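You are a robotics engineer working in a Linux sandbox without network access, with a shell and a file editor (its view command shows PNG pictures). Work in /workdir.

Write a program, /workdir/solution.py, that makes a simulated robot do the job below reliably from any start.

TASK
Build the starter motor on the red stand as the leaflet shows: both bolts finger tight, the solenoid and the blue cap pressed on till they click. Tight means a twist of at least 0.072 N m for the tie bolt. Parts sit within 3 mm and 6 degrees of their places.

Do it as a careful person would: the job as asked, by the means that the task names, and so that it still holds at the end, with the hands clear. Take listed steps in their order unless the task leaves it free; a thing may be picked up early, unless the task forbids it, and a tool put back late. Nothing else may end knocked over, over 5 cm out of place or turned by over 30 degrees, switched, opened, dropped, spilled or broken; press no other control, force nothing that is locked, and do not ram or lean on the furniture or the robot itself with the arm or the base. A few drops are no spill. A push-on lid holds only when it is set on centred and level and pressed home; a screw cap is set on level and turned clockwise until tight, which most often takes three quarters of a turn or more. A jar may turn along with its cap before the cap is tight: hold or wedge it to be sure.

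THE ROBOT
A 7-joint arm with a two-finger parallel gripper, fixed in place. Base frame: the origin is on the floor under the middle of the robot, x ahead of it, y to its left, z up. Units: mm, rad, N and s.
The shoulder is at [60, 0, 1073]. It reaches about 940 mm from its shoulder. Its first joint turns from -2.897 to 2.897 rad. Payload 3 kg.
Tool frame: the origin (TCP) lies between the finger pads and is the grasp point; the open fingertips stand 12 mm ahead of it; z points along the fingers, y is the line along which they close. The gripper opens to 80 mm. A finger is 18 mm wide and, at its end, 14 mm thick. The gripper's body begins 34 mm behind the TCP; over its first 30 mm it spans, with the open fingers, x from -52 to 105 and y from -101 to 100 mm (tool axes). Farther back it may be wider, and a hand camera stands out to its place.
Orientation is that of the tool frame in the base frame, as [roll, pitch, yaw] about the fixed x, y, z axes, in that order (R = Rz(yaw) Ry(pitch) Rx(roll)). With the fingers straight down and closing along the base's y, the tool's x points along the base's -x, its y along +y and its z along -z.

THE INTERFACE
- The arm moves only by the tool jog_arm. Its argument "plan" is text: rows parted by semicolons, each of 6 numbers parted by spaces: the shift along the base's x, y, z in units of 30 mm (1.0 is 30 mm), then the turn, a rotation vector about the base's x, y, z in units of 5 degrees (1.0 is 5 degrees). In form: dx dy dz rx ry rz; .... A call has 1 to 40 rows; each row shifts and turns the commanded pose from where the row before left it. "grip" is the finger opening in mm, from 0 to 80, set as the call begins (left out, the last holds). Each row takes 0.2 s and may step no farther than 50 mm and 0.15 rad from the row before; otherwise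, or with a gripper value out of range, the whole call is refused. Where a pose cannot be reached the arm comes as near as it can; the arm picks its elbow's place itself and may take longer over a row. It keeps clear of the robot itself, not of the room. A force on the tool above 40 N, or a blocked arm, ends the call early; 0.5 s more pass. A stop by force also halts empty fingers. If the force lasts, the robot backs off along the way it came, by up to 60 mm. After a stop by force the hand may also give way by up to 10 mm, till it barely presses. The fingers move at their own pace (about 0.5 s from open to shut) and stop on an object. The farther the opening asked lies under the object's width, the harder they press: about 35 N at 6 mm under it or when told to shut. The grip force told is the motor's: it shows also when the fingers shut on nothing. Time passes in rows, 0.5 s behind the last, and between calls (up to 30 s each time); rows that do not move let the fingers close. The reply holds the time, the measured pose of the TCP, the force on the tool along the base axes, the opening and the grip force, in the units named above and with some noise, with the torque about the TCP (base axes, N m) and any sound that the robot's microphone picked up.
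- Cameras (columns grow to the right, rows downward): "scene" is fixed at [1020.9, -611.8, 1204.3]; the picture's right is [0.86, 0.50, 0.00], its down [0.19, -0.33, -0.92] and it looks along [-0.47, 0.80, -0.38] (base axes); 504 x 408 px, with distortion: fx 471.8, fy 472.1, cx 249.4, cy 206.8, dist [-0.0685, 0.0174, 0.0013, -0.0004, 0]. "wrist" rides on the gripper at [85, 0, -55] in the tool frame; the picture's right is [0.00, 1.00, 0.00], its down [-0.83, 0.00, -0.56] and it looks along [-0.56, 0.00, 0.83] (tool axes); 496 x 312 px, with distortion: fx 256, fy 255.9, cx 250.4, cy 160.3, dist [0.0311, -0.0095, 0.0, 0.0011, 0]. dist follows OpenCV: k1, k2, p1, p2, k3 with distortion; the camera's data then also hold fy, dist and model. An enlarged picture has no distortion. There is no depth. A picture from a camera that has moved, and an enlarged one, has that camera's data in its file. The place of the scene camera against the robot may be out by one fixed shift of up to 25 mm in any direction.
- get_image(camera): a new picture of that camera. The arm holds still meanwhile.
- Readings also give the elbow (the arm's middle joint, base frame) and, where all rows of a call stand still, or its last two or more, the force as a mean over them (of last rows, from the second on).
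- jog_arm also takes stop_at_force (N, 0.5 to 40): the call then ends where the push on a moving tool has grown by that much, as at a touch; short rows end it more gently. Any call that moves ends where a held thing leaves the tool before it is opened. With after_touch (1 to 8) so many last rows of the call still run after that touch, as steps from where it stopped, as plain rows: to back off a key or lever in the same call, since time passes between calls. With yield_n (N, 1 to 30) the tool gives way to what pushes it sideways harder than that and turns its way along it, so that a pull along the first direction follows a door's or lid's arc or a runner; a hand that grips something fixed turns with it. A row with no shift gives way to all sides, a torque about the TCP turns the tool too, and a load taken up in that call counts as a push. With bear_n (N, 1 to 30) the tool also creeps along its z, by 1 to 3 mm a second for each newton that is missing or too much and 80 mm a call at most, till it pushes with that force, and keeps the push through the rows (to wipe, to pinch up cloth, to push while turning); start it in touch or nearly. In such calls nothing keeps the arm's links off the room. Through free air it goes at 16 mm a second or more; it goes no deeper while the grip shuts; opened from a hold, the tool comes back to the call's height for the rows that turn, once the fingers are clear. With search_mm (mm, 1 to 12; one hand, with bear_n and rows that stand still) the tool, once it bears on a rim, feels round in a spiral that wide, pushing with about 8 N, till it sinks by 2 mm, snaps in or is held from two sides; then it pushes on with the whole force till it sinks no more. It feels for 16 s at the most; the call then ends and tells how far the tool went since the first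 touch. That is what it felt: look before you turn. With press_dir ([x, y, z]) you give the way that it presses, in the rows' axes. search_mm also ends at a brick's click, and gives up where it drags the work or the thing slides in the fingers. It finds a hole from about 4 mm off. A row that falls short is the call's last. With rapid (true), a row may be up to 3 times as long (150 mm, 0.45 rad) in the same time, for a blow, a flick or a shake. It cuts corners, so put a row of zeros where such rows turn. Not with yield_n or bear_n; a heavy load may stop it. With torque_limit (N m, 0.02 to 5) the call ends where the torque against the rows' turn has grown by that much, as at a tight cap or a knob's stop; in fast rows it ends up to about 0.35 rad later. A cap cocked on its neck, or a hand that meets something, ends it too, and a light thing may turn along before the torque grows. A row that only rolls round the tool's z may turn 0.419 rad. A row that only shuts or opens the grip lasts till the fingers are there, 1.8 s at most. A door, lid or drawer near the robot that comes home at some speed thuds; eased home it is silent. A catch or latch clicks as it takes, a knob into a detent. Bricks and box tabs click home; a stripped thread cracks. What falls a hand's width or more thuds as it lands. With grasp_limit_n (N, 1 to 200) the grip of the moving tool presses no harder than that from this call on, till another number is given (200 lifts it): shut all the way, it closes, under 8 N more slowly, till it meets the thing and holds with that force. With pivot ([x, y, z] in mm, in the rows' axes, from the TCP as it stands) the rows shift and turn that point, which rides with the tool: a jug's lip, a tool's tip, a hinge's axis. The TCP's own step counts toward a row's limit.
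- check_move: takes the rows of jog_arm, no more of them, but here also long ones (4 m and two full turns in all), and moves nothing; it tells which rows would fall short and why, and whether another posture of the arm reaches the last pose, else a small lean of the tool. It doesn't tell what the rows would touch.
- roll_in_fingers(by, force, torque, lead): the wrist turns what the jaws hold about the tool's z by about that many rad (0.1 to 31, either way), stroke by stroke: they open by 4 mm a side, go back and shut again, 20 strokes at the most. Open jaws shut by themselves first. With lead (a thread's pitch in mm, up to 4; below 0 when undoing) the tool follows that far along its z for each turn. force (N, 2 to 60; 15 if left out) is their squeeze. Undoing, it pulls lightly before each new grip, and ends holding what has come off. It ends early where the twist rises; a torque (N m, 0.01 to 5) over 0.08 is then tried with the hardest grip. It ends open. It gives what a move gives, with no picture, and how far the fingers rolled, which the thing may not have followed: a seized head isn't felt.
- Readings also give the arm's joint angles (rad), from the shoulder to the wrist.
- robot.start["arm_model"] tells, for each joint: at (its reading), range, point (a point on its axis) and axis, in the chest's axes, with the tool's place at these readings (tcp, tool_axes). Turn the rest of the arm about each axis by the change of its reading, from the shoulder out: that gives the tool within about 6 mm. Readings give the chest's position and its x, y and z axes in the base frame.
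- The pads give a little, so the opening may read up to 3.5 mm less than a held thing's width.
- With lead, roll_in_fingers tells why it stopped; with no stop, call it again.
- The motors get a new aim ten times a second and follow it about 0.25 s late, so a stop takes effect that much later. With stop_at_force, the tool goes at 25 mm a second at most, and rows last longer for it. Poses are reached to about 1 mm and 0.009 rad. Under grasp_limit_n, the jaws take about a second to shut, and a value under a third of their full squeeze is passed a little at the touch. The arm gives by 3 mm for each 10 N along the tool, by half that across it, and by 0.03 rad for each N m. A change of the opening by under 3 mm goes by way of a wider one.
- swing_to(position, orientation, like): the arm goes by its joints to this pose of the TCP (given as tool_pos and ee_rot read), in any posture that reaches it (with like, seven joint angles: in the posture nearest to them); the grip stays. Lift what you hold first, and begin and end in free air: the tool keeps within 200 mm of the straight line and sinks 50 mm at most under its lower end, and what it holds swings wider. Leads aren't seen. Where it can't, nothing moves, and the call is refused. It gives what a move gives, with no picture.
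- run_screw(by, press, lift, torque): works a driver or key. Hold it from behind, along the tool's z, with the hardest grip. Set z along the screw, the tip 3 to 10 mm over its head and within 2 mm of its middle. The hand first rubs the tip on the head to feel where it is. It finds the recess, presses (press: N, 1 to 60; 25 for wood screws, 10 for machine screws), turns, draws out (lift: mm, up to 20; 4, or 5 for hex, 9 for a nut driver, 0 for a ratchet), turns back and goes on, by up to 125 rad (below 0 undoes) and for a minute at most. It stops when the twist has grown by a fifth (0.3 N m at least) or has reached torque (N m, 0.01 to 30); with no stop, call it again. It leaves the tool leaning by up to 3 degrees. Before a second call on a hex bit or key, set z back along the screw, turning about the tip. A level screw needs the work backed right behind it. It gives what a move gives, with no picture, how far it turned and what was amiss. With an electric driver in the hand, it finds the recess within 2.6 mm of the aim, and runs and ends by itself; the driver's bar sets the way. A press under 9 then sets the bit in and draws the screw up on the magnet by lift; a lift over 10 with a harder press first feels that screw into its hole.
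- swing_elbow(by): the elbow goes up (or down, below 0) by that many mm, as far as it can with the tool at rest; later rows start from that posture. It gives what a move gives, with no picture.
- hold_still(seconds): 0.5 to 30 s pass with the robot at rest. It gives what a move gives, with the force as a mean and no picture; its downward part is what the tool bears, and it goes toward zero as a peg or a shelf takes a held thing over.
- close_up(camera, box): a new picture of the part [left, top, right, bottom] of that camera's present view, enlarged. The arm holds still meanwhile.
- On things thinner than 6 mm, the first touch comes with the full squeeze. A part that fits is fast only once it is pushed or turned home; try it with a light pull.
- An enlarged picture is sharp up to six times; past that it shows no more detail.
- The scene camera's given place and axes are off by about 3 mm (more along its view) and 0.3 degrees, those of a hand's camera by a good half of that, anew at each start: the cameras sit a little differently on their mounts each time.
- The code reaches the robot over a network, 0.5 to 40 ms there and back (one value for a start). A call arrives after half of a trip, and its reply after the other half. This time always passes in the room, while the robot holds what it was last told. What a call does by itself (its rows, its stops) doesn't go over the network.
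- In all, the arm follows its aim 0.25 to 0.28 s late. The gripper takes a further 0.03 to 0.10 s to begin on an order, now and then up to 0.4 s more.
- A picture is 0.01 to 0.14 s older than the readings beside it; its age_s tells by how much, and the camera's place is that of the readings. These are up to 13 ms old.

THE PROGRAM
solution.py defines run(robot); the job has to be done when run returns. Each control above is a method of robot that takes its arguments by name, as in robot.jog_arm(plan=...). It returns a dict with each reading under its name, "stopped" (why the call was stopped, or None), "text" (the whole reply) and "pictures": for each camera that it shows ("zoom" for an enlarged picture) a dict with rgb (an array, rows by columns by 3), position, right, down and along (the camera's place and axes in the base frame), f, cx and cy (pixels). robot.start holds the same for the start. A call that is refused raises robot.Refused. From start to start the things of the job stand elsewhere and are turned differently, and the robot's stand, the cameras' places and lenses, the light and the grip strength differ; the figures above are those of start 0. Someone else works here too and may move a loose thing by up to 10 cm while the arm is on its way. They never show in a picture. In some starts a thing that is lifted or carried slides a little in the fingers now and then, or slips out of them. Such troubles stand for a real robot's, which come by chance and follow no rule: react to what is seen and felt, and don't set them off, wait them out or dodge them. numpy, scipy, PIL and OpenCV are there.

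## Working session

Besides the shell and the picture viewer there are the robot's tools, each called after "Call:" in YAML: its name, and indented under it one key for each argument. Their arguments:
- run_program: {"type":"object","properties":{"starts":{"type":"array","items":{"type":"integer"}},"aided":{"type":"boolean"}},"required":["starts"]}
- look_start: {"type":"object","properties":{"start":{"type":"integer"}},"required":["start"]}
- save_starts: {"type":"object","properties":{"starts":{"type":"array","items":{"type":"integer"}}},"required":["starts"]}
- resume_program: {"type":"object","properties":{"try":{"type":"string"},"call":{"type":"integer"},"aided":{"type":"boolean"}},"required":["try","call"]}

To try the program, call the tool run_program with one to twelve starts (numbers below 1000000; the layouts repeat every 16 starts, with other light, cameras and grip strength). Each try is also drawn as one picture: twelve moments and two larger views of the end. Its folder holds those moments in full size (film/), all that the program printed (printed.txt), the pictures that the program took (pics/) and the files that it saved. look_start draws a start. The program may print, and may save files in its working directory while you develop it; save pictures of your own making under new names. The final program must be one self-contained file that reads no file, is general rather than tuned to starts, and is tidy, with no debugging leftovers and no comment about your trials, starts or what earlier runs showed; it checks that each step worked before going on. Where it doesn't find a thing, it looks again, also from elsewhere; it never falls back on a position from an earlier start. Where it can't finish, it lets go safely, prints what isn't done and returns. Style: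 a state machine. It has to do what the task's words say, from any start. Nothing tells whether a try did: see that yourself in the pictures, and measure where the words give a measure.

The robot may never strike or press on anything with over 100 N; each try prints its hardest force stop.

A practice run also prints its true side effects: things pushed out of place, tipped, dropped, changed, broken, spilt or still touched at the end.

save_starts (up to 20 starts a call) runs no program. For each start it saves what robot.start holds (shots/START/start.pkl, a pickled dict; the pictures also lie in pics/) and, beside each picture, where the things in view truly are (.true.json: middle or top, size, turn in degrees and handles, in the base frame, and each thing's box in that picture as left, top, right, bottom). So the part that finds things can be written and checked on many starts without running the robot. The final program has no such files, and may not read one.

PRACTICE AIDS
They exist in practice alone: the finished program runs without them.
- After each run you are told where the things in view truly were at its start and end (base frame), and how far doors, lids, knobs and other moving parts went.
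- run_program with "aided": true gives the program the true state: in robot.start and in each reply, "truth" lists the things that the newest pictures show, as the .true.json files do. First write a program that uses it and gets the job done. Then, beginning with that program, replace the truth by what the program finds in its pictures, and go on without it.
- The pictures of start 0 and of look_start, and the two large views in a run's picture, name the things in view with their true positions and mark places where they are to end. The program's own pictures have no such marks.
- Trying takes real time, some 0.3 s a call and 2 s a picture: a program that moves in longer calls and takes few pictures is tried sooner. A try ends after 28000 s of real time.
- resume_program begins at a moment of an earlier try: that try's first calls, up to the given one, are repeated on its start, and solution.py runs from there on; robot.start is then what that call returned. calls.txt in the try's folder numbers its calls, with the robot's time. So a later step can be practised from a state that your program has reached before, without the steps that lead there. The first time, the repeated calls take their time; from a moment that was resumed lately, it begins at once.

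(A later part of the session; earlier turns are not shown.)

```bash
cd /workdir && cat src/c_vision.py
```

```text
# ---------------------------------------------------------------------------- pictures

def sample(image, pixels):
    flat = pixels.reshape(-1, 2).astype(np.float32)
    padded = np.vstack([flat, np.zeros((1024 - len(flat) % 1024, 2), np.float32)])
    values = cv2.remap(image, padded.reshape(-1, 1024, 2), None, cv2.INTER_LINEAR,
                       borderMode=cv2.BORDER_REPLICATE)
    return values.reshape(len(padded), -1)[:len(flat)].reshape(pixels.shape[:-1] + image.shape[2:])


def edge_field(tones):
    """Per pixel: the edge's strength (0 to 1) times the cos and sin of twice its normal's angle."""
    gx = cv2.Sobel(tones, cv2.CV_32F, 1, 0, scale=1 / 8)
    gy = cv2.Sobel(tones, cv2.CV_32F, 0, 1, scale=1 / 8)
    mean = np.full(3, 1 / 3, np.float32)
    cos, sin = (gx * gx - gy * gy) @ mean, (2 * gx * gy) @ mean
    return np.dstack([cos, sin]) / (np.hypot(cos, sin)[..., None] + 0.02 ** 2)


class Picture:
    """An enlarged picture with its camera's pose; mount corrects that pose."""

    def __init__(self, data, mount=np.eye(4), screens=()):
        self.rgb, self.f = data['rgb'], data['f']
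        self.middle = np.array([data['cx'], data['cy']])
        self.told = shift(*data['position'])
        axes = np.column_stack([data['right'], data['down'], data['along']])
        self.told[:3, :3] = Rotation.from_matrix(axes).as_matrix()
        self.pose = self.told @ mount
        self.screens = list(screens)

    @property
    def eye(self):
        return self.pose[:3, 3]

    def pixels(self, in_camera):
        return self.middle + self.f * in_camera[..., :2] / np.maximum(in_camera[..., 2:], 1)

    def project(self, points):
        return self.pixels(apply(inv(self.pose), points))

    def on_level(self, pixels, z):
        """Where the pixels' rays meet the level plane at height z."""
        flat = (np.asarray(pixels, float) - self.middle) / self.f
        rays = flat @ self.pose[:3, :2].T + self.pose[:3, 2]
        return self.eye + rays * (z - self.eye[2]) / np.minimum(rays[..., 2:], -0.05)

    def holds(self, pixels, margin=3):
        limit = np.array(self.rgb.shape[1::-1]) - 1 - margin
        return ((pixels > margin) & (pixels < limit)).all(-1)

    def scale_at(self, points):
        """Pixels per mm."""
        return self.f / np.maximum((points - self.eye) @ self.pose[:3, 2], 1)

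    @cached_property
    def tones(self):
        """Logarithmic colours, in which an edge is as plain in the shade as in the light."""
        return np.log(cv2.GaussianBlur(self.rgb.astype(np.float32), (0, 0), 0.9) + 25)

    @cached_property
    def edges(self):
        return edge_field(self.tones)

    @cached_property
    def hues(self):
        """Per pixel: how much redder than green it is, and how much greener than blue."""
        return self.tones[..., :2] - self.tones[..., 1:]

    def outline(self, solids, pose, gap):
        back = inv(pose)
        screens = [(others, back @ where) for others, where in self.screens]
        points, directions = outline(solids, apply(back, self.eye), gap, screens)
        pixels = self.project(apply(pose, points))
        along = self.project(apply(pose, points + 0.1 * directions)) - pixels
        lengths = norm(along, axis=1) + 1e-9
        normals = along[:, ::-1] * (1, -1) / lengths[:, None]
        evenly = np.diff(np.floor(np.cumsum(lengths / (0.1 * self.scale_at(apply(pose, points)).max(initial=0.1)))), prepend=0) > 0
        keep = self.holds(pixels) & evenly
        return points[keep], pixels[keep], normals[keep]

    def agreement(self, pixels, normals, blur=0):
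        """How well the picture's edges run across the normals at these pixels (-1 to 1)."""
        edges = cv2.GaussianBlur(self.edges, (0, 0), blur) if blur else self.edges
        nx, ny = normals.T
        return (sample(edges, pixels) * np.c_[nx * nx - ny * ny, 2 * nx * ny]).sum(-1)

    def nearest_edges(self, pixels, normals, reach):
        """The way along each normal to the likeliest edge (pixels), and that edge's weight."""
        steps = np.arange(-np.ceil(reach) - 2.5, np.ceil(reach) + 3)
        tones = sample(self.tones, pixels[:, None] + normals[:, None] * steps[:, None])
        slope = np.sqrt((np.diff(tones, axis=1) ** 2).mean(2))
        before, here, after = slope[:, :-2], slope[:, 1:-1], slope[:, 2:]
        offsets = steps[1:-2] + 0.5
        merit = np.sqrt(here) * ((here >= before) & (here > after)) * np.exp(-(offsets / reach) ** 2)
        best = np.arange(len(pixels)), merit.argmax(1)
        before, here, after = before[best], here[best], after[best]
        fraction = 0.5 * (after - before) / np.maximum(2 * here - before - after, 1e-6)
        weights = here ** 2 / (here ** 2 + 0.025 ** 2) * (merit[best] > 0)
        return offsets[best[1]] + np.clip(fraction, -1, 1), weights


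def edge_equations(picture, solids, pose, reach, gap):
    """Normal equations for the twist of a thing, in its own frame, that lays it on the edges."""
    points, pixels, normals = picture.outline(solids, pose, gap)
    if len(points) < 10:
        return np.zeros((6, 6)), np.zeros(6)
    scale = picture.scale_at(apply(pose, points)).mean()
    reach = max(reach * scale, 1.2)
    offsets, weights = picture.nearest_edges(pixels, normals, reach)
    weights = weights / (1 + (offsets / (0.7 * reach)) ** 2) ** 2
    nudges = np.diag([1e-2] * 3 + [1e-4] * 3)
    rates = np.column_stack([
        ((picture.project(apply(pose @ twist(nudge), points)) - pixels) * normals).sum(1) / nudge.sum()
        for nudge in nudges])
    return rates.T @ (rates * weights[:, None]) / 20, rates.T @ (offsets * weights) / 20


def fit(pictures, solids, pose, freedom, gap=0.8, reaches=(1.2, 0.8, 0.5, 0.35, 0.25), about=None):
    """Refines a pose. freedom: how far it may be off, as a twist in the frame about, or its own."""
    stiffness = 1 / (np.array(freedom, float) ** 2 + 1e-12)
    link = np.eye(6) if about is None else twist_map(inv(pose) @ about)
    moved = np.zeros(6)
    for reach in reaches:
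        a, b = map(sum, zip(*(edge_equations(picture, solids, pose, reach, gap) for picture in pictures)))
        step = np.linalg.solve(link.T @ a @ link + np.diag(stiffness), link.T @ b - stiffness * moved)
        moved += step
        pose = pose @ twist(link @ step)
    return pose


def likeness(pictures, solids, pose, gap=0.8):
    """The share of a thing's outline that the pictures show at this pose."""
    marks = np.concatenate([p.agreement(*p.outline(solids, pose, gap)[1:]) for p in pictures])
    return marks.sum() / (len(marks) + 10)


def search(pictures, solids, pose, span, yaws=(0,), axes=np.eye(3)[:2], gap=1.5):
    """The best pose on a grid of shifts along two base axes and of turns about the thing's own."""
    steps = np.linspace(-span, span, 21 if span > 3 else 9 if span else 1)
    shifts = np.array(list(itertools.product(steps, steps))) @ axes
    best = -np.inf, pose
    for yaw in yaws:
        trial = pose @ turn('z', yaw)
        total, count = np.zeros(len(shifts)), 10
        for picture in pictures:
            points, _, normals = picture.outline(solids, trial, gap)
            blur = picture.scale_at(pose[:3, 3]) * span / len(steps)
            pixels = picture.project(apply(trial, points) + shifts[:, None])
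            total, count = total + picture.agreement(pixels, normals, blur).sum(1), count + len(points)
        if total.max() / count > best[0]:
            best = total.max() / count, shift(*shifts[total.argmax()]) @ trial
    return best[1]


def find_upright(pictures, kind, pose, span, gap=0.8):
    """The part of this kind that stands within span of the pose, however it is turned."""
    yaws = np.arange(0, kind.period or 1, 3.0)
    angular = kind.period and not kind.keyed
    body = kind.solids[:2 if angular else 1]
    pose = search(pictures, body, pose, span, yaws[::2] if angular else (0,), gap=2 * gap)
    if span > 5:
        pose = search(pictures, body, pose, span / 5, gap=2 * gap)
    if kind.period:
        pose = search(pictures, kind.solids, pose, 0.6, yaws, gap=3 * gap)
    pose = fit(pictures, kind.solids, pose, (2, 2, 0, 0, 0, 0.05 * bool(kind.period)), gap, (0.7, 0.4, 0.25))
    return Thing(kind, pose, likeness(pictures, kind.solids, pose, gap))


def twist_map(pose):
    """The matrix that carries a small twist from a frame into the frame that pose is given in."""
    axes, origin = pose[:3, :3], pose[:3, 3]
    return np.block([[axes, np.cross(origin, axes.T).T], [np.zeros((3, 3)), axes]])


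def fit_mount(pictures, solids, pose):
    """Fits an upright thing together with the way in which the camera sits on the hand."""
    stiffness = 1 / np.array([20, 20, 20, 1e-6, 1e-6, 0.1, 3, 3, 3, 0.005, 0.005, 0.005]) ** 2
    moved = np.zeros(12)
    for span in (10, 3, 0, 0, 0):
        matrix, vector = np.diag(stiffness), -stiffness * moved
        for picture in pictures:
            own = pose
            if span:
                own = search([picture], solids, pose, span, axes=picture.pose[:3, :2].T, gap=3)
                own = fit([picture], solids, own, (3, 3, 3, 0, 0, 0.03), 2, (1.2, 0.7, 0.4))
            a, b = edge_equations(picture, solids, own, 0.3, 1.2)
            apart = inv(pose) @ own
            b = b + a @ np.r_[apart[:3, 3], rotation_between(np.eye(4), apart)]
            link = np.hstack([np.eye(6), -twist_map(inv(pose) @ picture.pose)])
            matrix, vector = matrix + link.T @ a @ link, vector + link.T @ b
        step = np.linalg.solve(matrix, vector)
        moved += step
        pose = pose @ twist(step[:6])
        for picture in pictures:
            picture.pose = picture.pose @ twist(step[6:])
    return pose, inv(pictures[0].told) @ pictures[0].pose


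class Chart:
    """A level grid of 1 mm cells on which pictures are laid."""

    def __init__(self, frame, x_range, y_range):
        self.frame = frame @ shift(x_range[0], y_range[0])
        self.size = np.array([np.ptp(x_range), np.ptp(y_range)])

    def lay(self, picture, image):
        """The image as it falls on the grid: the patch, its valid cells and its first cell."""
        height, width = image.shape[:2]
        corners = np.array([(0, 0), (width, 0), (width, height), (0, height)], float)
        cells = apply(inv(self.frame), picture.on_level(corners, self.frame[2, 3]))[:, :2]
        low, high = (np.clip(v, -150, self.size + 150).astype(int) for v in (cells.min(0), cells.max(0)))
        lens = np.array([[picture.f, 0, picture.middle[0]], [0, picture.f, picture.middle[1]], [0, 0, 1]])
        warp = lens @ (inv(picture.pose) @ self.frame @ shift(*low))[:3, [0, 1, 3]]
        patch, valid = (cv2.warpPerspective(source, warp, tuple(np.maximum(high - low, 8)), borderMode=border,
                                            flags=cv2.INTER_LINEAR | cv2.WARP_INVERSE_MAP)
                        for source, border in ((image, cv2.BORDER_REPLICATE),
                                               (np.ones((height, width), np.float32), cv2.BORDER_CONSTANT)))
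        return patch, valid, low

    def paste(self, patch, first, scale=1.0):
        return cv2.warpAffine(patch, np.c_[np.eye(2) * scale, first], tuple(self.size))

    def circle_scores(self, pictures, circle_sets):
        """For each set of circles (radius, height): how plainly it shows around each cell."""
        sums = np.zeros((len(circle_sets), 2, *self.size[::-1]), np.float32)
        for picture in pictures:
            tones, valid, low = self.lay(picture, picture.tones)
            edges = edge_field(tones) * valid[..., None]
            eye = apply(inv(self.frame), picture.eye)
            for (total, seen), circles in zip(sums, circle_sets):
                for radius, height in circles:
                    scale = 1 - height / eye[2]
                    half = int(radius / scale) + 3
                    spots = np.arange(-half, half + 1) + 1j * np.arange(-half, half + 1)[:, None]
                    ring = np.exp(-(abs(spots) - radius / scale) ** 2)
                    ring = ring / ring.sum() * np.exp(2j * np.angle(spots))
                    score = cv2.filter2D(edges[..., 0], -1, ring.real) + cv2.filter2D(edges[..., 1], -1, ring.imag)
                    weight = cv2.blur(valid, ring.shape, borderType=cv2.BORDER_CONSTANT) ** 4
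                    first = eye[:2] + (low - eye[:2]) * scale
                    total += self.paste(score * weight, first, scale)
                    seen += self.paste(weight, first, scale)
        return [total / (seen + 0.3 * len(circles)) for (total, seen), circles in zip(sums, circle_sets)]

    def peaks(self, score, count):
        """The poses of the highest peaks, with their scores."""
        score, found = score.copy(), []
        for _ in range(count):
            _, value, _, cell = cv2.minMaxLoc(score)
            found.append((value, self.frame @ shift(*cell)))
            cv2.circle(score, cell, 14, -1, -1)
        return found


def red_patches(picture):
    """Places within reach, at the stand's height, where the picture shows red; the largest first."""
    redness = picture.hues @ (1, -1.2)
    mask = (redness > np.median(redness) + 0.25).astype(np.uint8)
    _, _, stats, middles = cv2.connectedComponentsWithStats(cv2.morphologyEx(mask, cv2.MORPH_CLOSE, np.ones((5, 5))))
    places = picture.on_level(middles[1:], BENCH_HEIGHT + 35)
    areas = stats[1:, cv2.CC_STAT_AREA] / picture.scale_at(places) ** 2
    return [places[i] for i in np.argsort(-areas)
            if 2000 < areas[i] < 35000 and 300 < norm((places[i] - SHOULDER)[:2]) < 820]
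```

```bash
cd /workdir && cat src/d_arm.py src/e_bench.py
```

```text
# ---------------------------------------------------------------------------- the arm

SHOULDER = np.array([60.0, 0.0, 1073.0])
FINGERS_DOWN = np.diag([-1.0, 1.0, -1.0, 1.0])
CAMERA_SQUINT = 34.3    # between the fingers and the hand camera's axis
SETTLING_ROWS = 3
PAD_MIDDLE = 3          # ahead of the TCP


def attitude(heading, tilt=0.0):
    """The hand with its camera facing the heading and its fingers tilted that way from plumb."""
    return turn('z', heading) @ turn('y', -tilt) @ FINGERS_DOWN


def bearing_of(point):
    return np.degrees(np.arctan2(point[1] - SHOULDER[1], point[0] - SHOULDER[0]))


def coordinates(hand):
    """The hand's place, its lean as a level rotation vector, and its heading.

    The heading is counted so that the last joint's stop is never crossed.
    """
    x, y, z = hand[:3, 2]
    lean = np.array([y, -x, 0]) * np.arctan2(np.hypot(x, y), -z) / (np.hypot(x, y) + 1e-12)
    middle = bearing_of(hand[:3, 3]) + 45
    heading = yaw_of(twist(np.r_[0, 0, 0, -lean]) @ hand @ FINGERS_DOWN)
    return np.r_[hand[:3, 3], np.degrees(lean[:2]), middle + wrap(heading - middle)]


def hand_at(place):
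    return twist(np.r_[place[:3], np.radians(place[3:5]), 0]) @ attitude(place[5])


def heading_of(hand):
    return coordinates(hand)[5]


def posture(hand):
    """The likeliest posture of the arm at this pose of the hand.

    Returns the frame of the wrist joint (x up the forearm, y to its left), and the room
    that is left to the nearest limit, in mm or degrees; below 0 the pose is out of reach.
    """
    across, along = hand[:3, 1], hand[:3, 2]
    last = bearing_of(hand[:3, 3]) - heading_of(hand) + np.arange(-90, 91, 3)
    left = np.outer(np.cos(np.radians(last)), across) + np.outer(np.sin(np.radians(last)), hand[:3, 0])
    offset = np.cross(left, along)
    wrist = apply(hand, (0, 0, -207)) + 88 * offset
    span, home = norm(SHOULDER - wrist, axis=1), unit(SHOULDER - wrist)
    up = unit((0, 0, 1) - home * home[:, 2:])
    side = np.cross(home, up)
    angle = np.arccos(np.clip((span ** 2 + 393 ** 2 - 327 ** 2) / (2 * span * 393), -1, 1)) + 0.21
    on_home, on_up, on_side = ((left * axis).sum(1) for axis in (home, up, side))
    sine = -on_home / np.tan(angle) / np.hypot(on_up, on_side)
    swivel = np.arcsin(np.clip(sine, -1, 1)) - np.arctan2(on_up, on_side)
    elbow = up * np.cos(swivel)[:, None] + side * np.sin(swivel)[:, None]
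    forearm = home * np.cos(angle)[:, None] + elbow * np.sin(angle)[:, None]
    roll = np.degrees(np.arccos(np.clip((np.cross(home, elbow) * left).sum(1), -1, 1)))
    bend = np.degrees(np.arctan2((forearm * offset).sum(1), -forearm @ along))
    room = np.min([713 - span, span - 230, 50 - abs(np.degrees(swivel)), 140 - roll, bend + 26, 170 - bend,
                   last + 198, 108 - last, 100 * (1 - abs(sine))], 0)
    best = np.argmin(SWIVEL * np.degrees(swivel) ** 2 + roll ** 2 + 1000 * np.maximum(3 - room, 0))
    frame = shift(*wrist[best])
    frame[:3, :3] = np.column_stack([forearm[best], left[best], np.cross(forearm[best], left[best])])
    return frame, room[best]


SWIVEL = 3


def reach_left(hand):
    return posture(hand)[1]


def finger_boxes(opening):
    inner = opening / 2
    return [box(-half, half, inner + near, inner + far, back, front, yaw)
            for half, near, far, back, front in ((9, 0, 14.5, -7, 12), (10.5, 7, 21, -16, -7),
                                                 (10.5, 12, 27, -34, -16))
            for yaw in (0, 180)]


def rows_along(corners, step):
    """Poses along the lines through the corners, eased at both ends if the steps are long."""
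    places = np.array([coordinates(corner) for corner in corners])
    ways = np.diff(places, axis=0)
    rows = np.maximum(norm(ways[:, :3], axis=1) / step, (norm(ways[:, 3:5], axis=1) + abs(ways[:, 5])) / 6.5)
    marks = np.r_[0, np.cumsum(rows + 1e-6)]
    count = int(marks[-1]) + 1
    speeds = np.r_[0.3, 0.7, np.ones(count - 1), 0.7, 0.3] if step > 10 and count > 1 else np.ones(count)
    return [hand_at(place) for place in interp1d(marks / marks[-1], places, axis=0)(
        np.minimum(np.cumsum(speeds) / speeds.sum(), 1))]


def stepped(pose, row):
    """The pose after a shift along the base axes and a turn about them."""
    result = twist(row) @ pose
    result[:3, 3] = pose[:3, 3] + row[:3]
    return result


def row_between(start, end):
    return np.r_[end[:3, 3] - start[:3, 3], rotation_between(start, end)]


def nearest_on_path(poses, pose):
    between = [stepped(start, share * row_between(start, end))
               for start, end in itertools.pairwise(poses) for share in np.linspace(0, 1, 11)]
    return min(between, key=lambda other: norm(row_between(other, pose) * (1, 1, 1, 50, 50, 50)))


class Arm:
    """Moves the hand. It keeps track of the pose aimed at, which the arm meets only roughly."""

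    def __init__(self, robot):
        self.robot = robot
        self.aim, self.samples, self.sounds = None, 0, ''
        self.note(robot.hold_still(seconds=0.5), disturbed=True)

    def note(self, reply, path=(), disturbed=False):
        self.reply = reply
        roll, pitch, yaw = np.degrees(reply['ee_rot'])
        self.pose = shift(*reply['tool_pos']) @ turn('z', yaw) @ turn('y', pitch) @ turn('x', roll)
        self.force = np.array(reply['ft_force'])
        self.opening = reply['gripper_width']
        self.sounds += f' {reply.get("heard") or ""}'.rstrip()
        if reply['stopped'] and "row's line" in reply['text'] and path:
            self.aim = nearest_on_path(path, self.pose)
        elif disturbed or reply['stopped'] or norm(self.pose[:3, 3] - self.aim[:3, 3]) > 15:
            self.aim, self.samples = self.pose.copy(), 0
        elif norm(self.force) < 5:
            self.samples = min(self.samples + 1, 12)
            self.aim = stepped(self.aim, row_between(self.aim, self.pose) / self.samples)
        return reply['stopped']

    def follow(self, poses, **options):
        """Runs through the poses, a row each. Returns why it stopped early, if it did."""
        for first in range(0, len(poses), 40):
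            path = [self.aim, *poses[first:first + 40]]
            rows = [row_between(*pair) / np.repeat((30, np.radians(5)), 3) for pair in itertools.pairwise(path)]
            plan = '; '.join(' '.join(f'{value:.5f}' for value in row) for row in rows)
            self.aim = path[-1]
            if self.note(self.robot.jog_arm(plan=plan, **options), path):
                break
        return self.reply['stopped']

    def move(self, *goals, step=35.0, **options):
        legs = [rows_along(ends, step) for ends in itertools.pairwise((self.aim, *goals))]
        return self.follow(sum(legs, []) + [goals[-1]] * SETTLING_ROWS, **options)

    def align(self, goal):
        """Goes to a near goal and corrects what the readings show to be missing sideways."""
        for _ in range(4):
            if self.move(goal):
                break
            miss = self.pose[:2, 3] - goal[:2, 3]
            if norm(miss) < 0.55:
                break
            self.aim = shift(*(0.6 * miss)) @ goal
        return self.reply['stopped']

    def rise(self, by, step=35.0, **options):
        return self.move(shift(z=by) @ self.aim, step=step, **options)

    def grip(self, opening, **options):
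        self.follow([self.aim] * 2, grip=float(np.clip(opening, 0, 80)), **options)

    def feel(self, seconds=0.5):
        self.note(self.robot.hold_still(seconds=seconds))
        return self.force


class HandCamera:
    def __init__(self, robot, arm):
        self.robot, self.arm = robot, arm
        self.whole = Picture(robot.get_image(camera='wrist')['pictures']['wrist'])
        self.on_hand = inv(arm.pose) @ self.whole.told
        self.mount = np.eye(4)

    def shoot(self, points, most=6.0):
        """An enlarged picture that just holds the points, as far as they are in view."""
        size = np.array(self.whole.rgb.shape[1::-1], float)
        in_camera = apply(inv(self.arm.pose @ self.on_hand @ self.mount), np.reshape(points, (-1, 3)))
        pixels = np.clip(self.whole.pixels(in_camera), 0, size)
        most = min(most, 8 * max(in_camera[:, 2].mean(), 50) / self.whole.f)
        extent = size * np.clip((np.ptp(pixels, axis=0) / size).max() * 1.03, 1 / most, 0.98)
        corner = np.clip((pixels.min(0) + pixels.max(0) - extent) / 2, 0, size - extent)
        reply = self.robot.close_up(camera='wrist', box=[round(v) for v in (*corner, *(corner + extent))])
        fingers = (finger_boxes(self.arm.opening), self.arm.pose)
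        return Picture(reply['pictures']['zoom'], self.mount, [fingers])

    def viewpoint(self, target, heading, slant, distance, off_axis=8):
        """The hand's pose from which the target is seen at this slant from plumb."""
        hand = attitude(heading, slant + off_axis - CAMERA_SQUINT)
        eye = np.asarray(target) - attitude(heading, slant)[:3, 2] * distance
        return shift(*(eye - apply(hand, self.on_hand[:3, 3]))) @ hand


# ---------------------------------------------------------------------------- the bench

def box_points(solids, gap):
    """Points on the faces of boxes."""
    found = []
    for solid in solids:
        low, high = np.r_[solid.corners.min(0), solid.foot], np.r_[solid.corners.max(0), solid.top]
        grid = np.array(list(itertools.product(
            *(np.linspace(a, b, int((b - a) / gap) + 2) for a, b in zip(low, high)))))
        found.append(grid[((grid == low) | (grid == high)).any(1)])
    return np.vstack(found)


# The hand's body, the box on its back, the camera, the camera's stalk and the wrist.
HAND_POINTS = box_points([box(-21, 21, -102, 102, -100, -34), box(-52, -21, -19, 19, -100, -56),
                          box(74, 118, -16, 16, -95, -52), box(21, 74, -7, 7, -105, -72),
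                          box(-45, 45, -95, 105, -170, -100)], 7)

FOREARM_POINTS = np.array([(x, y, z) for y in range(-55, 131, 14) for x, z in (
    *circle(52, 0)[:, :2], *itertools.product(range(15, 260, 15), (55,)))])


def arm_points(hand):
    return np.vstack([apply(hand, HAND_POINTS), apply(forearm_of(hand), FOREARM_POINTS)])


@cache
def finger_points(opening):
    return box_points(finger_boxes(opening), 3)


class Bench:
    """What is known of the bench and the things on it."""
    X_RANGE, Y_RANGE = (-520, 660), (-260, 340)     # the part that is searched, in the stand's frame

    def __init__(self, stand):
        self.stand, self.block, self.hue = stand, None, None
        self.chart = Chart(stand, self.X_RANGE, self.Y_RANGE)
        self.clutter, self.loose, self.fitted = [], [], []

    @property
    def height(self):
        return self.stand[2, 3]

    def fixtures(self):
        found = [([*STAND, STAND_FOOT], self.stand)]
        return found if self.block is None else [*found, (BLOCK, self.block)]

    def solids_near(self, point, distance, but=None):
        """What stands around a point, as (solids, pose)."""
        things = [(t.kind.solids, t.pose) for t in self.loose + self.fitted if t is not but]
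        near = [([s for s in solids if s.distance(apply(inv(pose), point)) < distance], pose)
                for solids, pose in self.fixtures() + things]
        return [(solids, pose) for solids, pose in near if solids]

    def obstacles_near(self, point, distance, but=None):
        return [*self.solids_near(point, distance, but), (self.clutter, self.chart.frame)]

    def floors_at(self, point):
        """The heights of the surfaces on which a thing may stand there, the highest first."""
        found = [self.height]
        for solid, pose in ((STAND_FOOT, self.stand), (STAND[-1], self.stand), (BLOCK[0], self.block)):
            if pose is not None and solid.distance(np.r_[apply(inv(pose), point)[:2], solid.top - 1]) < 0:
                found.append(self.height + solid.top)
        return found[::-1]

    def relief(self, margin, but=None):
        """A function that gives the height of whatever stands within margin of points."""
        hulls = [apply(inv(self.chart.frame) @ pose, hull)
                 for solids, pose in self.solids_near(self.stand[:3, 3], np.inf, but)
                 for solid in solids for hull in solid.hulls()]
        heights = np.zeros(self.chart.size[::-1], np.float32)
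        for hull in sorted(hulls, key=lambda hull: hull[:, 2].max()):
            cv2.fillConvexPoly(heights, cv2.convexHull(hull[:, :2].round().astype(np.int32)), hull[:, 2].max())
        heights = cv2.dilate(heights, cv2.getStructuringElement(cv2.MORPH_ELLIPSE, (2 * margin + 1,) * 2))
        for solid in self.clutter:
            cv2.fillConvexPoly(heights, solid.corners.astype(np.int32), solid.top)

        def height_at(points):
            cells = np.clip(apply(inv(self.chart.frame), points)[..., :2], 0, self.chart.size - 1).astype(int)
            return self.height + heights[cells[..., 1], cells[..., 0]]
        return height_at

    def crowding(self, hand, opening, obstacles):
        """The cost of the hand's nearness to other things at this pose; over 100 if it touches."""
        cost = 0.0
        for points, margin in ((apply(hand, finger_points(opening)), 5), (arm_points(hand), 16)):
            gaps = [points[:, 2].min() - self.height]
            for solids, pose in obstacles:
                local = apply(inv(pose), points)
                gaps += [solid.distance(local[local[:, 2] < solid.top + margin]).min(initial=margin)
                         for solid in solids]
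            shortfall = np.maximum(1 - np.array(gaps) / margin, 0)
            cost += (margin * shortfall ** 2 + 100 * (shortfall > 1.02)).sum()
        return cost

    def hue_fits(self, pictures, thing):
        body = thing.kind.solids[0]
        points = np.vstack([circle(0.85 * r, z) for r, z in body.section if r > body.radius / 2])
        hues = [np.median(sample(p.hues, p.project(apply(thing.pose, points))), 0) for p in pictures]
        allowed = 0.14 + 0.2 * norm(thing.kind.hue) ** 2
        return min(norm(hue - self.hue - thing.kind.hue) for hue in hues) < allowed

    def views_of(self, pictures, thing):
        """The pictures that hold the thing, the nearest first."""
        views = [p for p in pictures if p.holds(p.project(thing.middle), 10)]
        return sorted(views, key=lambda p: norm(p.eye - thing.middle))

    def candidates(self, pictures, kind, score, count):
        for value, pose in self.chart.peaks(score, count + 5):
            if not kind.rests_at:
                pose[2, 3] = self.floors_at(pose[:3, 3])[0]
            thing = Thing(kind, pose @ shift(z=kind.rests_at))
            views = self.views_of(pictures, thing)[:3]
            if value > 0.22 and views and (kind is ARMATURE or self.hue_fits(views, thing)):
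                yield find_upright(views, kind, thing.pose, 4, 1.5)

    def find_block(self, pictures):
        """Finds the wooden block by the armature that stands in it."""
        circles = [(r, z + ARMATURE.rests_at) for r, z in ARMATURE.marks]
        score, = self.chart.circle_scores(pictures, [circles])
        for _, pose in self.chart.peaks(score, 6):
            views = self.views_of(pictures, Thing(ARMATURE, pose @ shift(45, -35)))[:3]
            if views:
                pose = search(views, BLOCK, pose, 5, np.arange(-12, 13, 2), gap=4)
                pose = fit(views, BLOCK, pose, (3, 3, 0, 0, 0, 0.03), 3, (2, 1.2, 0.8))
                if likeness(views, BLOCK, pose, 3) > 0.4:
                    self.block = pose
                    self.loose += [Thing(ARMATURE, pose @ shift(z=ARMATURE.rests_at)),
                                   *(Thing(BOLT, pose @ shift(x, 0, BOLT.rests_at)) for x in BOLT_HOLES)]
                    return

    def find_things(self, pictures, wanted):
        """Adds those of the wanted parts (a list of kinds) that stand in the pictures."""
        kinds = [kind for kind in KINDS if kind in wanted]
        scores = self.chart.circle_scores(pictures, [[(r, z + k.rests_at) for r, z in k.marks] for k in kinds])
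        found = [thing for kind, score in zip(kinds, scores)
                 for thing in self.candidates(pictures, kind, score, wanted.count(kind))]
        wanted = list(wanted)
        for thing in sorted(found, key=lambda thing: -thing.score):
            room = 0.6 * thing.kind.solids[0].radius
            if thing.kind in wanted and thing.score > 0.35 and not self.solids_near(thing.middle, room):
                wanted.remove(thing.kind)
                self.loose.append(thing)

    def find_clutter(self, pictures):
        """Takes whatever else covers the back of the bench for an obstacle."""
        bare, covered = np.zeros((2, *self.chart.size[::-1]), np.float32)
        for picture in pictures:
            known = np.zeros(picture.rgb.shape[:2], np.uint8)
            shapes = [thing.bounds(5) for thing in self.loose]
            shapes += [apply(pose, box_points([s], 500)) for solids, pose in picture.screens
                       for s in solids if isinstance(s, Prism)]
            for points in shapes:
                if (picture.scale_at(points) < picture.f).all():
                    cv2.fillConvexPoly(known, cv2.convexHull(picture.project(points).astype(np.int32)), 1)
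            wooden = norm(cv2.blur(picture.hues, (5, 5)) - self.hue, axis=2) < 0.09
            layers = (np.dstack([wooden, ~wooden]) * (1 - known[..., None])).astype(np.float32)
            patch, valid, first = self.chart.lay(picture, layers)
            laid = self.chart.paste(patch * valid[..., None], first)
            bare, covered = bare + laid[..., 0], covered + laid[..., 1]
        mask = (covered > 3 * bare + 0.5).astype(np.uint8)
        mask[:100 - self.Y_RANGE[0]] = 0
        mask = cv2.morphologyEx(mask, cv2.MORPH_OPEN, np.ones((11, 11)))
        contours, _ = cv2.findContours(mask, cv2.RETR_EXTERNAL, cv2.CHAIN_APPROX_SIMPLE)
        self.clutter = [Prism(cv2.convexHull(cv2.approxPolyDP(contour, 3, True))[:, 0], 0, 260)
                        for contour in contours if cv2.contourArea(contour) > 2500]


# ---------------------------------------------------------------------------- planning

def grip_on(kind, heading, tilt):
    """The hand's pose in the part's frame."""
    t = np.radians(tilt)
    height = kind.tips + (12 - PAD_MIDDLE) * np.cos(t) + 9 * abs(np.sin(t))
    return shift(z=height) @ attitude(heading, tilt) @ shift(z=-PAD_MIDDLE)


def posture_cost(hand):
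    spare = min(reach_left(hand), reach_left(shift(z=100) @ hand))
    return (1000 * (spare < 0) + max(0, 25 - spare) / 10
            + ((heading_of(hand) - bearing_of(hand[:3, 3]) - 10) / 70) ** 2)


@dataclass
class Grasp:
    cost: float
    grip: np.ndarray = None     # the hand's pose in the part's frame
    opening: float = 0          # of the fingers as they come down
    place: np.ndarray = None    # the part's pose on its seat


def plan_grasp(bench, thing, seat):
    """The grasp that serves best both for taking a standing part and for setting it on its seat."""
    kind = thing.kind
    around_part, around_seat = (bench.obstacles_near(apply(pose, (0, 0, kind.tips)), 330, but=thing)
                                for pose in (thing.pose, seat))

    @cache
    def placing_cost(heading, tilt):
        hand = seat @ grip_on(kind, heading, tilt)
        cost = posture_cost(hand)
        return cost if cost >= 1000 else cost + bench.crowding(hand, kind.width + 6, around_seat)

    headings = [flat + side for flat in kind.flats for side in (-90, 90)] or range(0, 360, 15)
    options = sorted((posture_cost(thing.pose @ grip_on(kind, heading, tilt)) + abs(tilt) / 8 + (tilt / 25) ** 2,
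                      heading, tilt) for heading in headings for tilt in (0, 10, 20, 30, 40, 50, -15, -30))
    best = Grasp(1000)
    for cost, heading, tilt in options:
        grip = grip_on(kind, heading, tilt)
        for opening, total in ((kind.width + 14, cost), (kind.width + 6, cost + 2)):
            if total < best.cost:
                total += bench.crowding(thing.pose @ grip, opening, around_part)
            if total < best.cost:
                placing, yaw = min((placing_cost((heading + yaw) % 360, tilt), yaw)
                                   for yaw in range(0, 360, kind.period if kind.keyed else 15))
                if total + placing < best.cost:
                    best = Grasp(total + placing, grip, opening, seat @ turn('z', yaw))
    return best


def at_height(pose, z):
    return shift(z=z - pose[2, 3]) @ pose


def lowest_heights(relief, track, points):
    """For each pose of the hand: the TCP's height at which the arm or these points would just touch."""
    placed = np.array([np.vstack([apply(hand, points), arm_points(hand)]) - (0, 0, hand[2, 3]) for hand in track])
    return (relief(placed) - placed[..., 2]).max(1)


def high_route(bench, start, goal):
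    """The corners of a way for the empty hand: up, over everything, and down."""
    track = [start, *rows_along((start, goal), 10)]
    points = np.vstack([finger_points(0)[::9], finger_points(80)[::9]])
    level = lowest_heights(bench.relief(15), track, points).max() + 15
    if norm((goal - start)[:2, 3]) > 90:
        level = max(level, bench.height + 130)
    return [at_height(end, level) for end in (start, goal) if end[2, 3] < level] + [goal]


def low_route(bench, start, goal, part, held):
    """The corners of a way on which a carried part would fall least far."""
    relief = bench.relief(12, but=part)
    points = np.vstack([finger_points(part.kind.width)[::9], Thing(part.kind, held).bounds(0)])
    way = (goal - start)[:3, 3]
    across = np.cross(way, (0, 0, 1)) / max(norm(way[:2]), 150)
    routes = []
    for aside, where in [(0, 0.5), *itertools.product((-150, -100, -50, 50, 100, 150), (0.2, 0.5, 0.8))]:
        corner = shift(*across * aside) @ blend(start, goal, where)
        track = [start, *rows_along((start, corner, goal), 10)]
        heights = lowest_heights(relief, track, points) + 12
        heights = np.maximum(heights[1:], heights[:-1])
        route = [at_height(end, z) for z, ends in zip(heights, itertools.pairwise(track)) for end in ends]
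        over_bench = apply(inv(bench.stand), corner[:3, 3])[1] > -170
        if not aside or over_bench and min(map(reach_left, route[::3])) > 0:
            routes.append(((heights - start[2, 3] + 25).sum() + 5 * abs(np.diff(heights)).sum(), route))
    return [start, *min(routes, key=lambda route: route[0])[1], goal]
```

```bash
cd /workdir && cat src/f_job.py
```

```text
# ---------------------------------------------------------------------------- the job

def polar(bearing, radius, z):
    return apply(shift(*SHOULDER[:2]) @ turn('z', bearing), (radius, 0, z))


class Trouble(Exception):
    """The job cannot go on."""


class Job:
    """The state machine. Each state is a method that returns the next state."""

    def __init__(self, robot):
        self.robot = robot
        self.arm = Arm(robot)
        self.camera = HandCamera(robot, self.arm)
        self.steps = list(LEAFLET)
        self.tries = Counter()
        self.bench = self.part = self.grasp = None
        self.held = None    # the part's pose in the hand

    def run(self, state):
        try:
            while state:
                state = state()
        except (Trouble, self.robot.Refused) as trouble:
            self.give_up(trouble)

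    # ------------------------------------------------------------------------ helpers

    @property
    def step(self):
        return self.steps[0]

    @property
    def seat(self):
        seat = self.bench.stand @ shift(*self.step.seat)
        if self.step.kind is PLANET:
            carrier = self.bench.fitted[1].pose
            seat[:3, 3] = min(apply(carrier, [(*pin, 54) for pin in PINS]), key=lambda pin: norm(pin - seat[:3, 3]))
        return seat

    def again(self, state, why, most):
        self.tries[why] += 1
        if self.tries[why] > most:
            raise Trouble(why)
        return state

    def travel(self, goal, opening):
        """Takes the empty hand to the goal. The fingers move only once they are clear."""
        route = high_route(self.bench, self.arm.aim, goal)
        if len(route) > 1 and route[0][2, 3] > self.arm.aim[2, 3] and abs(opening - self.arm.opening) > 1:
            self.arm.move(route.pop(0))
        if self.arm.move(*route, grip=float(opening)):
            raise Trouble('the arm met something on its way')

    def look_at(self, thing, heading, slant, distance):
        """Brings the camera to bear on a thing, from as near to this side as the arm allows."""
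        views = [(abs(aside) / 30 + more / 10, self.camera.viewpoint(thing.neck[:3, 3], heading + aside, slant + more, distance))
                 for aside in range(-180, 180, 20) for more in (0, 10, 20, 30)]
        obstacles = self.bench.obstacles_near(thing.middle, 300)
        for _, view in sorted(views, key=lambda view: view[0]):
            if reach_left(view) > 5 and self.bench.crowding(view, 80, obstacles) < 1:
                return self.travel(view, 80)
        raise Trouble(f'there is no view of the {thing.kind.name}')

    def shoot(self, thing, margin=8, but=None):
        """A picture of a thing that knows what else may hide it."""
        picture = self.camera.shoot(thing.bounds(margin))
        picture.screens += self.bench.solids_near(thing.middle, 130, but or thing)
        return picture

    def refit(self, pictures, thing, span=1.6):
        """Finds a part again that stands about where it was, and returns its likeness."""
        kind = thing.kind
        spins = kind.period and not kind.keyed
        yaws = np.arange(0, kind.period, 2.5) if spins else np.arange(-12, 13, 2) if kind.keyed else (0,)
        thing.pose = search(pictures, kind.solids, thing.pose, span, yaws)
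        lean = 0.01 * (kind is not BOLT)
        thing.pose = fit(pictures, kind.solids, thing.pose, (1, 1, 1, lean, lean, 0.05 * bool(kind.period)), about=thing.neck)
        return likeness(pictures, kind.solids, thing.pose)

    def straddle(self, bolt):
        """Sets the open fingers plumb around a bolt's head."""
        head = apply(bolt.pose, (0, 0, BOLT.tips + 12.5))
        hand = min((shift(*head) @ attitude(yaw_of(bolt.pose) + 30 + 60 * k) for k in range(6)), key=posture_cost)
        self.travel(shift(z=15) @ hand, 18)
        if self.arm.move(hand, step=3, stop_at_force=5) or self.arm.align(hand):
            raise Trouble("the fingers did not get around a bolt's head")

    def roll(self, bolt, turns, torque):
        """Turns a bolt in. Returns whether the twist rose to the torque, and how far the fingers rolled."""
        reply = self.robot.roll_in_fingers(by=float(2 * np.pi * turns), force=20, torque=torque, lead=BOLT_PITCH)
        self.arm.note(reply, disturbed=True)
        return 'torque asked' in (reply['stopped'] or ''), reply['fingers rolled'] / (2 * np.pi)

    # ------------------------------------------------------------------------ states

    def find_stand(self):
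        scene = Picture(self.robot.get_image(camera='scene')['pictures']['scene'])
        for place in red_patches(scene) + red_patches(self.camera.whole):
            self.arm.move(self.camera.viewpoint(place, bearing_of(place), 18, 380), grip=80)
            picture = self.camera.shoot(place, 1.7)
            chart = Chart(shift(*place[:2], BENCH_HEIGHT), (-160, 160), (-160, 160))
            scores = chart.circle_scores([picture], [((31, 72), (26, 75), (19.4, 75)), ((23, 72), (15, 75), (11.4, 76))])
            (_, motor), (_, solenoid) = (chart.peaks(score, 1)[0] for score in scores)
            apart = (solenoid - motor)[:2, 3]
            if abs(norm(apart) - SOLENOID_X) < 5:
                self.bench = Bench(motor @ turn('z', np.degrees(np.arctan2(apart[1], apart[0]))))
                return self.calibrate
        return self.again(self.find_stand, 'the red stand was not found', 2)

    def calibrate(self):
        stand = self.bench.stand
        middle = apply(stand, (20, 0, 65))
        corners = apply(stand, list(itertools.product((-36, 84), (-50, 50), (60, 77))))
        pictures = []
        for aside, slant, distance in ((0, 15, 300), (-80, 25, 200), (0, 50, 280), (0, 60, 170), (0, 10, 150), (80, 25, 200), (165, 15, 200)):
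            self.arm.move(self.camera.viewpoint(middle, bearing_of(middle) + aside, slant, distance))
            pictures.append(self.camera.shoot(corners, 6 if pictures else 1.7))
        stand, self.camera.mount = fit_mount(pictures, STAND, stand)
        if likeness(pictures, STAND, stand) < 0.58:
            self.camera.mount = np.eye(4)
            return self.again(self.find_stand, 'the housing on the stand was not recognised', 2)
        self.bench = Bench(stand)
        self.bench.hue = np.median(pictures[0].hues.reshape(-1, 2), 0)
        return self.survey

    def survey(self):
        bench, pictures = self.bench, []
        sweep = self.tries['parts are missing']
        middle, radii = ((590, (410, 600, 820)), (760, (580, 760, 950)))[sweep % 2]
        self.arm.rise(max(bench.height + 330 - self.arm.aim[2, 3], 0))
        for bearing in bearing_of(bench.stand[:3, 3]) + 5 * sweep + np.arange(84, -85, -14):
            view = self.camera.viewpoint(polar(bearing, middle, bench.height), bearing, 14 + 4 * sweep, 465, 0)
            targets = [polar(bearing, radius, bench.height) for radius in radii]
            targets = [t for t in targets if (abs(apply(inv(bench.stand), t)[:2] - (60, 0)) < (620, 340)).all()]
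            if targets and apply(inv(bench.stand), view[:3, 3])[0] > -450:
                self.arm.move(view, grip=80)
                pictures += [self.camera.shoot(target, 2.5) for target in targets]
        if bench.block is None:
            bench.find_block(pictures)
        for picture in pictures:
            picture.screens += bench.fixtures()
        missing = Counter(step.kind for step in self.steps) - Counter(thing.kind for thing in bench.loose)
        bench.find_things(pictures, list(missing.elements()))
        if not bench.clutter:
            bench.find_clutter(pictures)
        if len(bench.loose) < len(self.steps):
            return self.again(self.survey, 'parts are missing', 3)
        return self.choose

    def choose(self):
        """Picks the next part, and checks that those around its way still stand where they did."""
        bench = self.bench
        plans = [(plan_grasp(bench, thing, self.seat), thing) for thing in bench.loose if thing.kind is self.step.kind]
        self.grasp, self.part = min(plans, key=lambda plan: plan[0].cost)
        if self.grasp.grip is None:
            raise Trouble(f'the {self.part.kind.name} is out of reach')
        return self.locate

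    def locate(self):
        part, kind = self.part, self.part.kind
        self.look_at(part, heading_of(part.pose @ self.grasp.grip), 22, 160 + kind.height - kind.tips)
        self.views = [self.shoot(part)]
        seen = find_upright(self.views, kind, part.pose, 6)
        if kind in (ARMATURE, BOLT):
            seen.pose = fit(self.views, kind.solids, seen.pose, (2, 2, 0, 0.03, 0.03, 0.05 * bool(kind.period)),
                            reaches=(1.5, 1, 0.6, 0.3), about=seen.neck)
        if likeness(self.views, kind.solids, seen.pose) < 0.27:
            return self.lose
        part.pose = seen.pose
        self.grasp = plan_grasp(self.bench, part, self.seat)
        return self.choose if self.grasp.grip is None else self.approach

    def approach(self):
        part, kind = self.part, self.part.kind
        self.travel(shift(z=kind.height - kind.tips + 15) @ part.pose @ self.grasp.grip, self.grasp.opening)
        self.views.append(self.shoot(part, 5))
        lean = 0.03 * (lean_of(part.pose) > 0.01)
        pose = fit(self.views, kind.solids, part.pose, (2, 2, 0.2, lean, lean, 0.05 * bool(kind.period)), about=part.neck)
        if likeness(self.views[-1:], kind.solids, pose) < 0.15:
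            return self.again(self.locate, 'the part was not where it had been seen', 4)
        part.pose = pose
        return self.take

    def take(self):
        arm, part, kind = self.arm, self.part, self.part.kind
        hand = part.pose @ self.grasp.grip
        arm.align(shift(z=kind.height - kind.tips + 5) @ hand)
        if arm.move(hand, step=3, stop_at_force=5):
            return self.back_off
        arm.grip(0)
        if not -4.5 < arm.opening - kind.width < 3:
            return self.back_off
        hand, pictures = arm.pose, [self.shoot(part, 6)]
        across = hand[:3, 1]
        pose = shift(*across * ((hand - part.neck)[:3, 3] @ across)) @ part.pose
        pose = search(pictures, kind.solids, pose, 1.2, np.arange(-9, 10, 1.5) if kind is PLANET else (0,),
                      np.array([across, 0.4 * np.cross(across, (0, 0, 1))]))
        pose = fit(pictures, kind.solids, pose, (0.4, 0.5, 0.3, 0.01, 0.01, 0.03 * bool(kind.period)), about=Thing(kind, pose).neck)
        self.held, part.score = inv(hand) @ pose, likeness(pictures, kind.solids, pose)
        sunk = self.bench.relief(1, but=part)(pose[:3, 3]) - pose[2, 3]
        if sunk > 3:
            arm.move(shift(*pose[:3, 2] * (sunk + 3)) @ arm.aim, step=6)
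        return self.carry

    def back_off(self):
        self.arm.grip(self.grasp.opening)
        self.arm.rise(self.part.kind.height - self.part.kind.tips + 15, step=6)
        return self.again(self.locate, 'the part could not be gripped', 4)

    def lose(self):
        self.held = None
        self.bench.loose.remove(self.part)
        self.tries['parts are missing'] = 0
        return self.again(self.survey, 'the part was lost', 5)

    def carry(self):
        arm = self.arm
        goal = shift(z=self.part.kind.entry + 8) @ self.grasp.place @ inv(self.held)
        if self.holds():
            route = rows_along(low_route(self.bench, arm.aim, goal, self.part, self.held), 22)
            if arm.follow(route + [goal] * SETTLING_ROWS) and self.holds():
                raise Trouble('the arm met something on its way')
        return self.check_grip if self.holds() else self.lose

    def holds(self):
        return self.arm.opening > 3

    def check_grip(self):
        """Sees how the part lies in the fingers now."""
        kind, hand = self.part.kind, self.arm.pose
        carried = Thing(kind, hand @ self.held)
        pictures = [self.shoot(carried, 12, but=self.part)]
        freedom = (0.4, 0.4, 0.3, 0.01, 0.01, 0.02 * bool(kind.period))
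        if kind.keyed and kind is not CAN:
            carried.pose = search(pictures, kind.solids, carried.pose, 0, np.arange(-10, 11, 1.0))
        pose = fit(pictures, kind.solids, carried.pose, freedom, about=carried.neck)
        score = likeness(pictures, kind.solids, pose)
        if score < 0.75 * self.part.score:
            for tilt in range(-12, 13, 3):
                trial = Thing(kind, search(pictures, kind.solids, hand @ turn('y', tilt) @ self.held, 9,
                                           axes=np.array([(0, 0, 1), 0.4 * np.cross(hand[:3, 1], (0, 0, 1))])))
                trial.pose = fit(pictures, kind.solids, trial.pose, (1, 0.4, 1, 0.01, 0.03, freedom[5]), 1.5, about=hand)
                if (value := likeness(pictures, kind.solids, trial.pose, 1.5) - 0.05) > score:
                    pose, score = trial.pose, value
            likeness(pictures, kind.solids, pose)
        self.held = inv(hand) @ pose
        return self.insert

    def insert(self):
        arm, kind = self.arm, self.part.kind
        home = shift(z=self.step.proud) @ self.grasp.place @ inv(self.held)
        left = kind.entry + 4 - self.step.proud
        arm.align(shift(z=left) @ home)
        for _ in range(5):
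            heights = [left]
            while heights[-1] > (1.5 if kind is CAN else -5):
                heights.append(heights[-1] - (3 if 6 < heights[-1] < left - 8 else 1))
            touched = arm.follow([shift(z=height - left) @ arm.aim for height in heights[1:]], stop_at_force=8)
            before = left = arm.pose[2, 3] - home[2, 3]
            if left < 1.2 or not touched or not self.holds():
                break
            arm.follow([arm.aim] * 4, bear_n=10, search_mm=3, press_dir=[0, 0, -1])
            left = arm.pose[2, 3] - home[2, 3]
            if left < 2 or before - left < 0.7:
                break
        if not self.holds():
            self.part.pose, self.held = shift(z=self.step.proud) @ self.grasp.place, None
            return self.inspect
        if left > 2.5:
            arm.rise(kind.entry + 8 - self.step.proud - left, step=5)
            return self.again(self.check_grip, 'the part would not go in', 4)
        return self.release

    def release(self):
        arm, part = self.arm, self.part
        part.pose, self.held = shift(z=self.step.proud) @ self.grasp.place, None
        arm.grip(part.kind.width + 6)
        arm.rise(part.kind.height - part.kind.tips + 15, step=5)
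        return self.inspect

    def inspect(self):
        part, kind = self.part, self.part.kind
        pictures = [self.shoot(part)]
        self.look_at(part, heading_of(self.arm.aim) + 50, 22, 130 + kind.height - kind.tips)
        pictures.append(self.shoot(part))
        if self.refit(pictures, part) < 0.25:
            return self.lose
        off = inv(self.seat) @ part.pose
        turned = abs(wrap(yaw_of(off), kind.period)) if kind.keyed else 0
        if norm(off[:2, 3]) > 2.5 or off[2, 3] > self.step.proud + 1.6 or max(turned, lean_of(off)) > 3.5:
            return self.again(self.locate, 'the part does not sit right', 3)
        return {'screw': self.run_down, 'press': self.press}.get(self.step.fastening, self.tick_off)

    def run_down(self):
        """Screws a bolt in till just short of the bracket, which one tight bolt alone would tip."""
        bolt = self.part
        gap = (inv(self.seat) @ bolt.pose)[2, 3]
        if gap < 0.6:
            return self.tighten if self.bench.fitted[-1].kind is BOLT else self.tick_off
        self.straddle(bolt)
        _, turns = self.roll(bolt, min((gap - 0.25) / BOLT_PITCH, 4), 0.08)
        self.arm.rise(18, step=6)
        pictures = [self.shoot(bolt)]
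        trials = [Thing(BOLT, shift(z=-sunk) @ bolt.pose) for sunk in np.arange(turns * BOLT_PITCH, -0.5, -1)]
        bolt.pose = max(trials, key=lambda trial: self.refit(pictures, trial, 0.6)).pose
        return self.again(self.run_down, 'the bolt does not go in', 7)

    def tighten(self):
        """Tightens the two bolts in turn, till neither gives any more."""
        done = self.tries['the bolts do not come tight']
        torque = (0.06, 0.14)[done] if done < 2 else 0.1
        firm = done >= 2
        for bolt in (self.bench.fitted[-1], self.part):
            self.straddle(bolt)
            reached, turns = self.roll(bolt, 0.3 if done == 1 else 0.6, torque)
            firm = firm and reached and turns < 0.05
            self.arm.rise(18, step=6)
            self.refit([self.shoot(bolt)], bolt, 0.6)
        return self.tick_off if firm else self.again(self.tighten, 'the bolts do not come tight', 6)

    def press(self):
        """Presses on the part with the shut fingertips till it clicks."""
        arm, part = self.arm, self.part
        if not self.clicked():
            rise = part.kind.height - part.kind.tips
            hand = shift(*(part.pose - self.grasp.place)[:3, 3]) @ shift(z=rise) @ self.grasp.place @ self.grasp.grip
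            self.travel(shift(z=8) @ hand, 0)
            if arm.rise(-28, step=1.2, stop_at_force=4):
                arm.rise(-7, step=1.5)
            arm.rise(25, step=5)
        return self.tick_off if self.clicked() else self.again(self.locate, 'the part does not click', 3)

    def clicked(self):
        return 'snap' in self.arm.sounds or 'click' in self.arm.sounds

    def tick_off(self):
        self.bench.loose.remove(self.part)
        self.bench.fitted.append(self.part)
        self.steps.pop(0)
        self.tries.clear()
        self.arm.sounds = ''
        return self.choose if self.steps else self.finish

    def finish(self):
        self.arm.rise(80)
        print('The starter motor is built.')

    def give_up(self, trouble):
        print('Not done:', trouble, self.step.kind.name)


def run(robot):
    job = Job(robot)
    job.run(job.find_stand)
```

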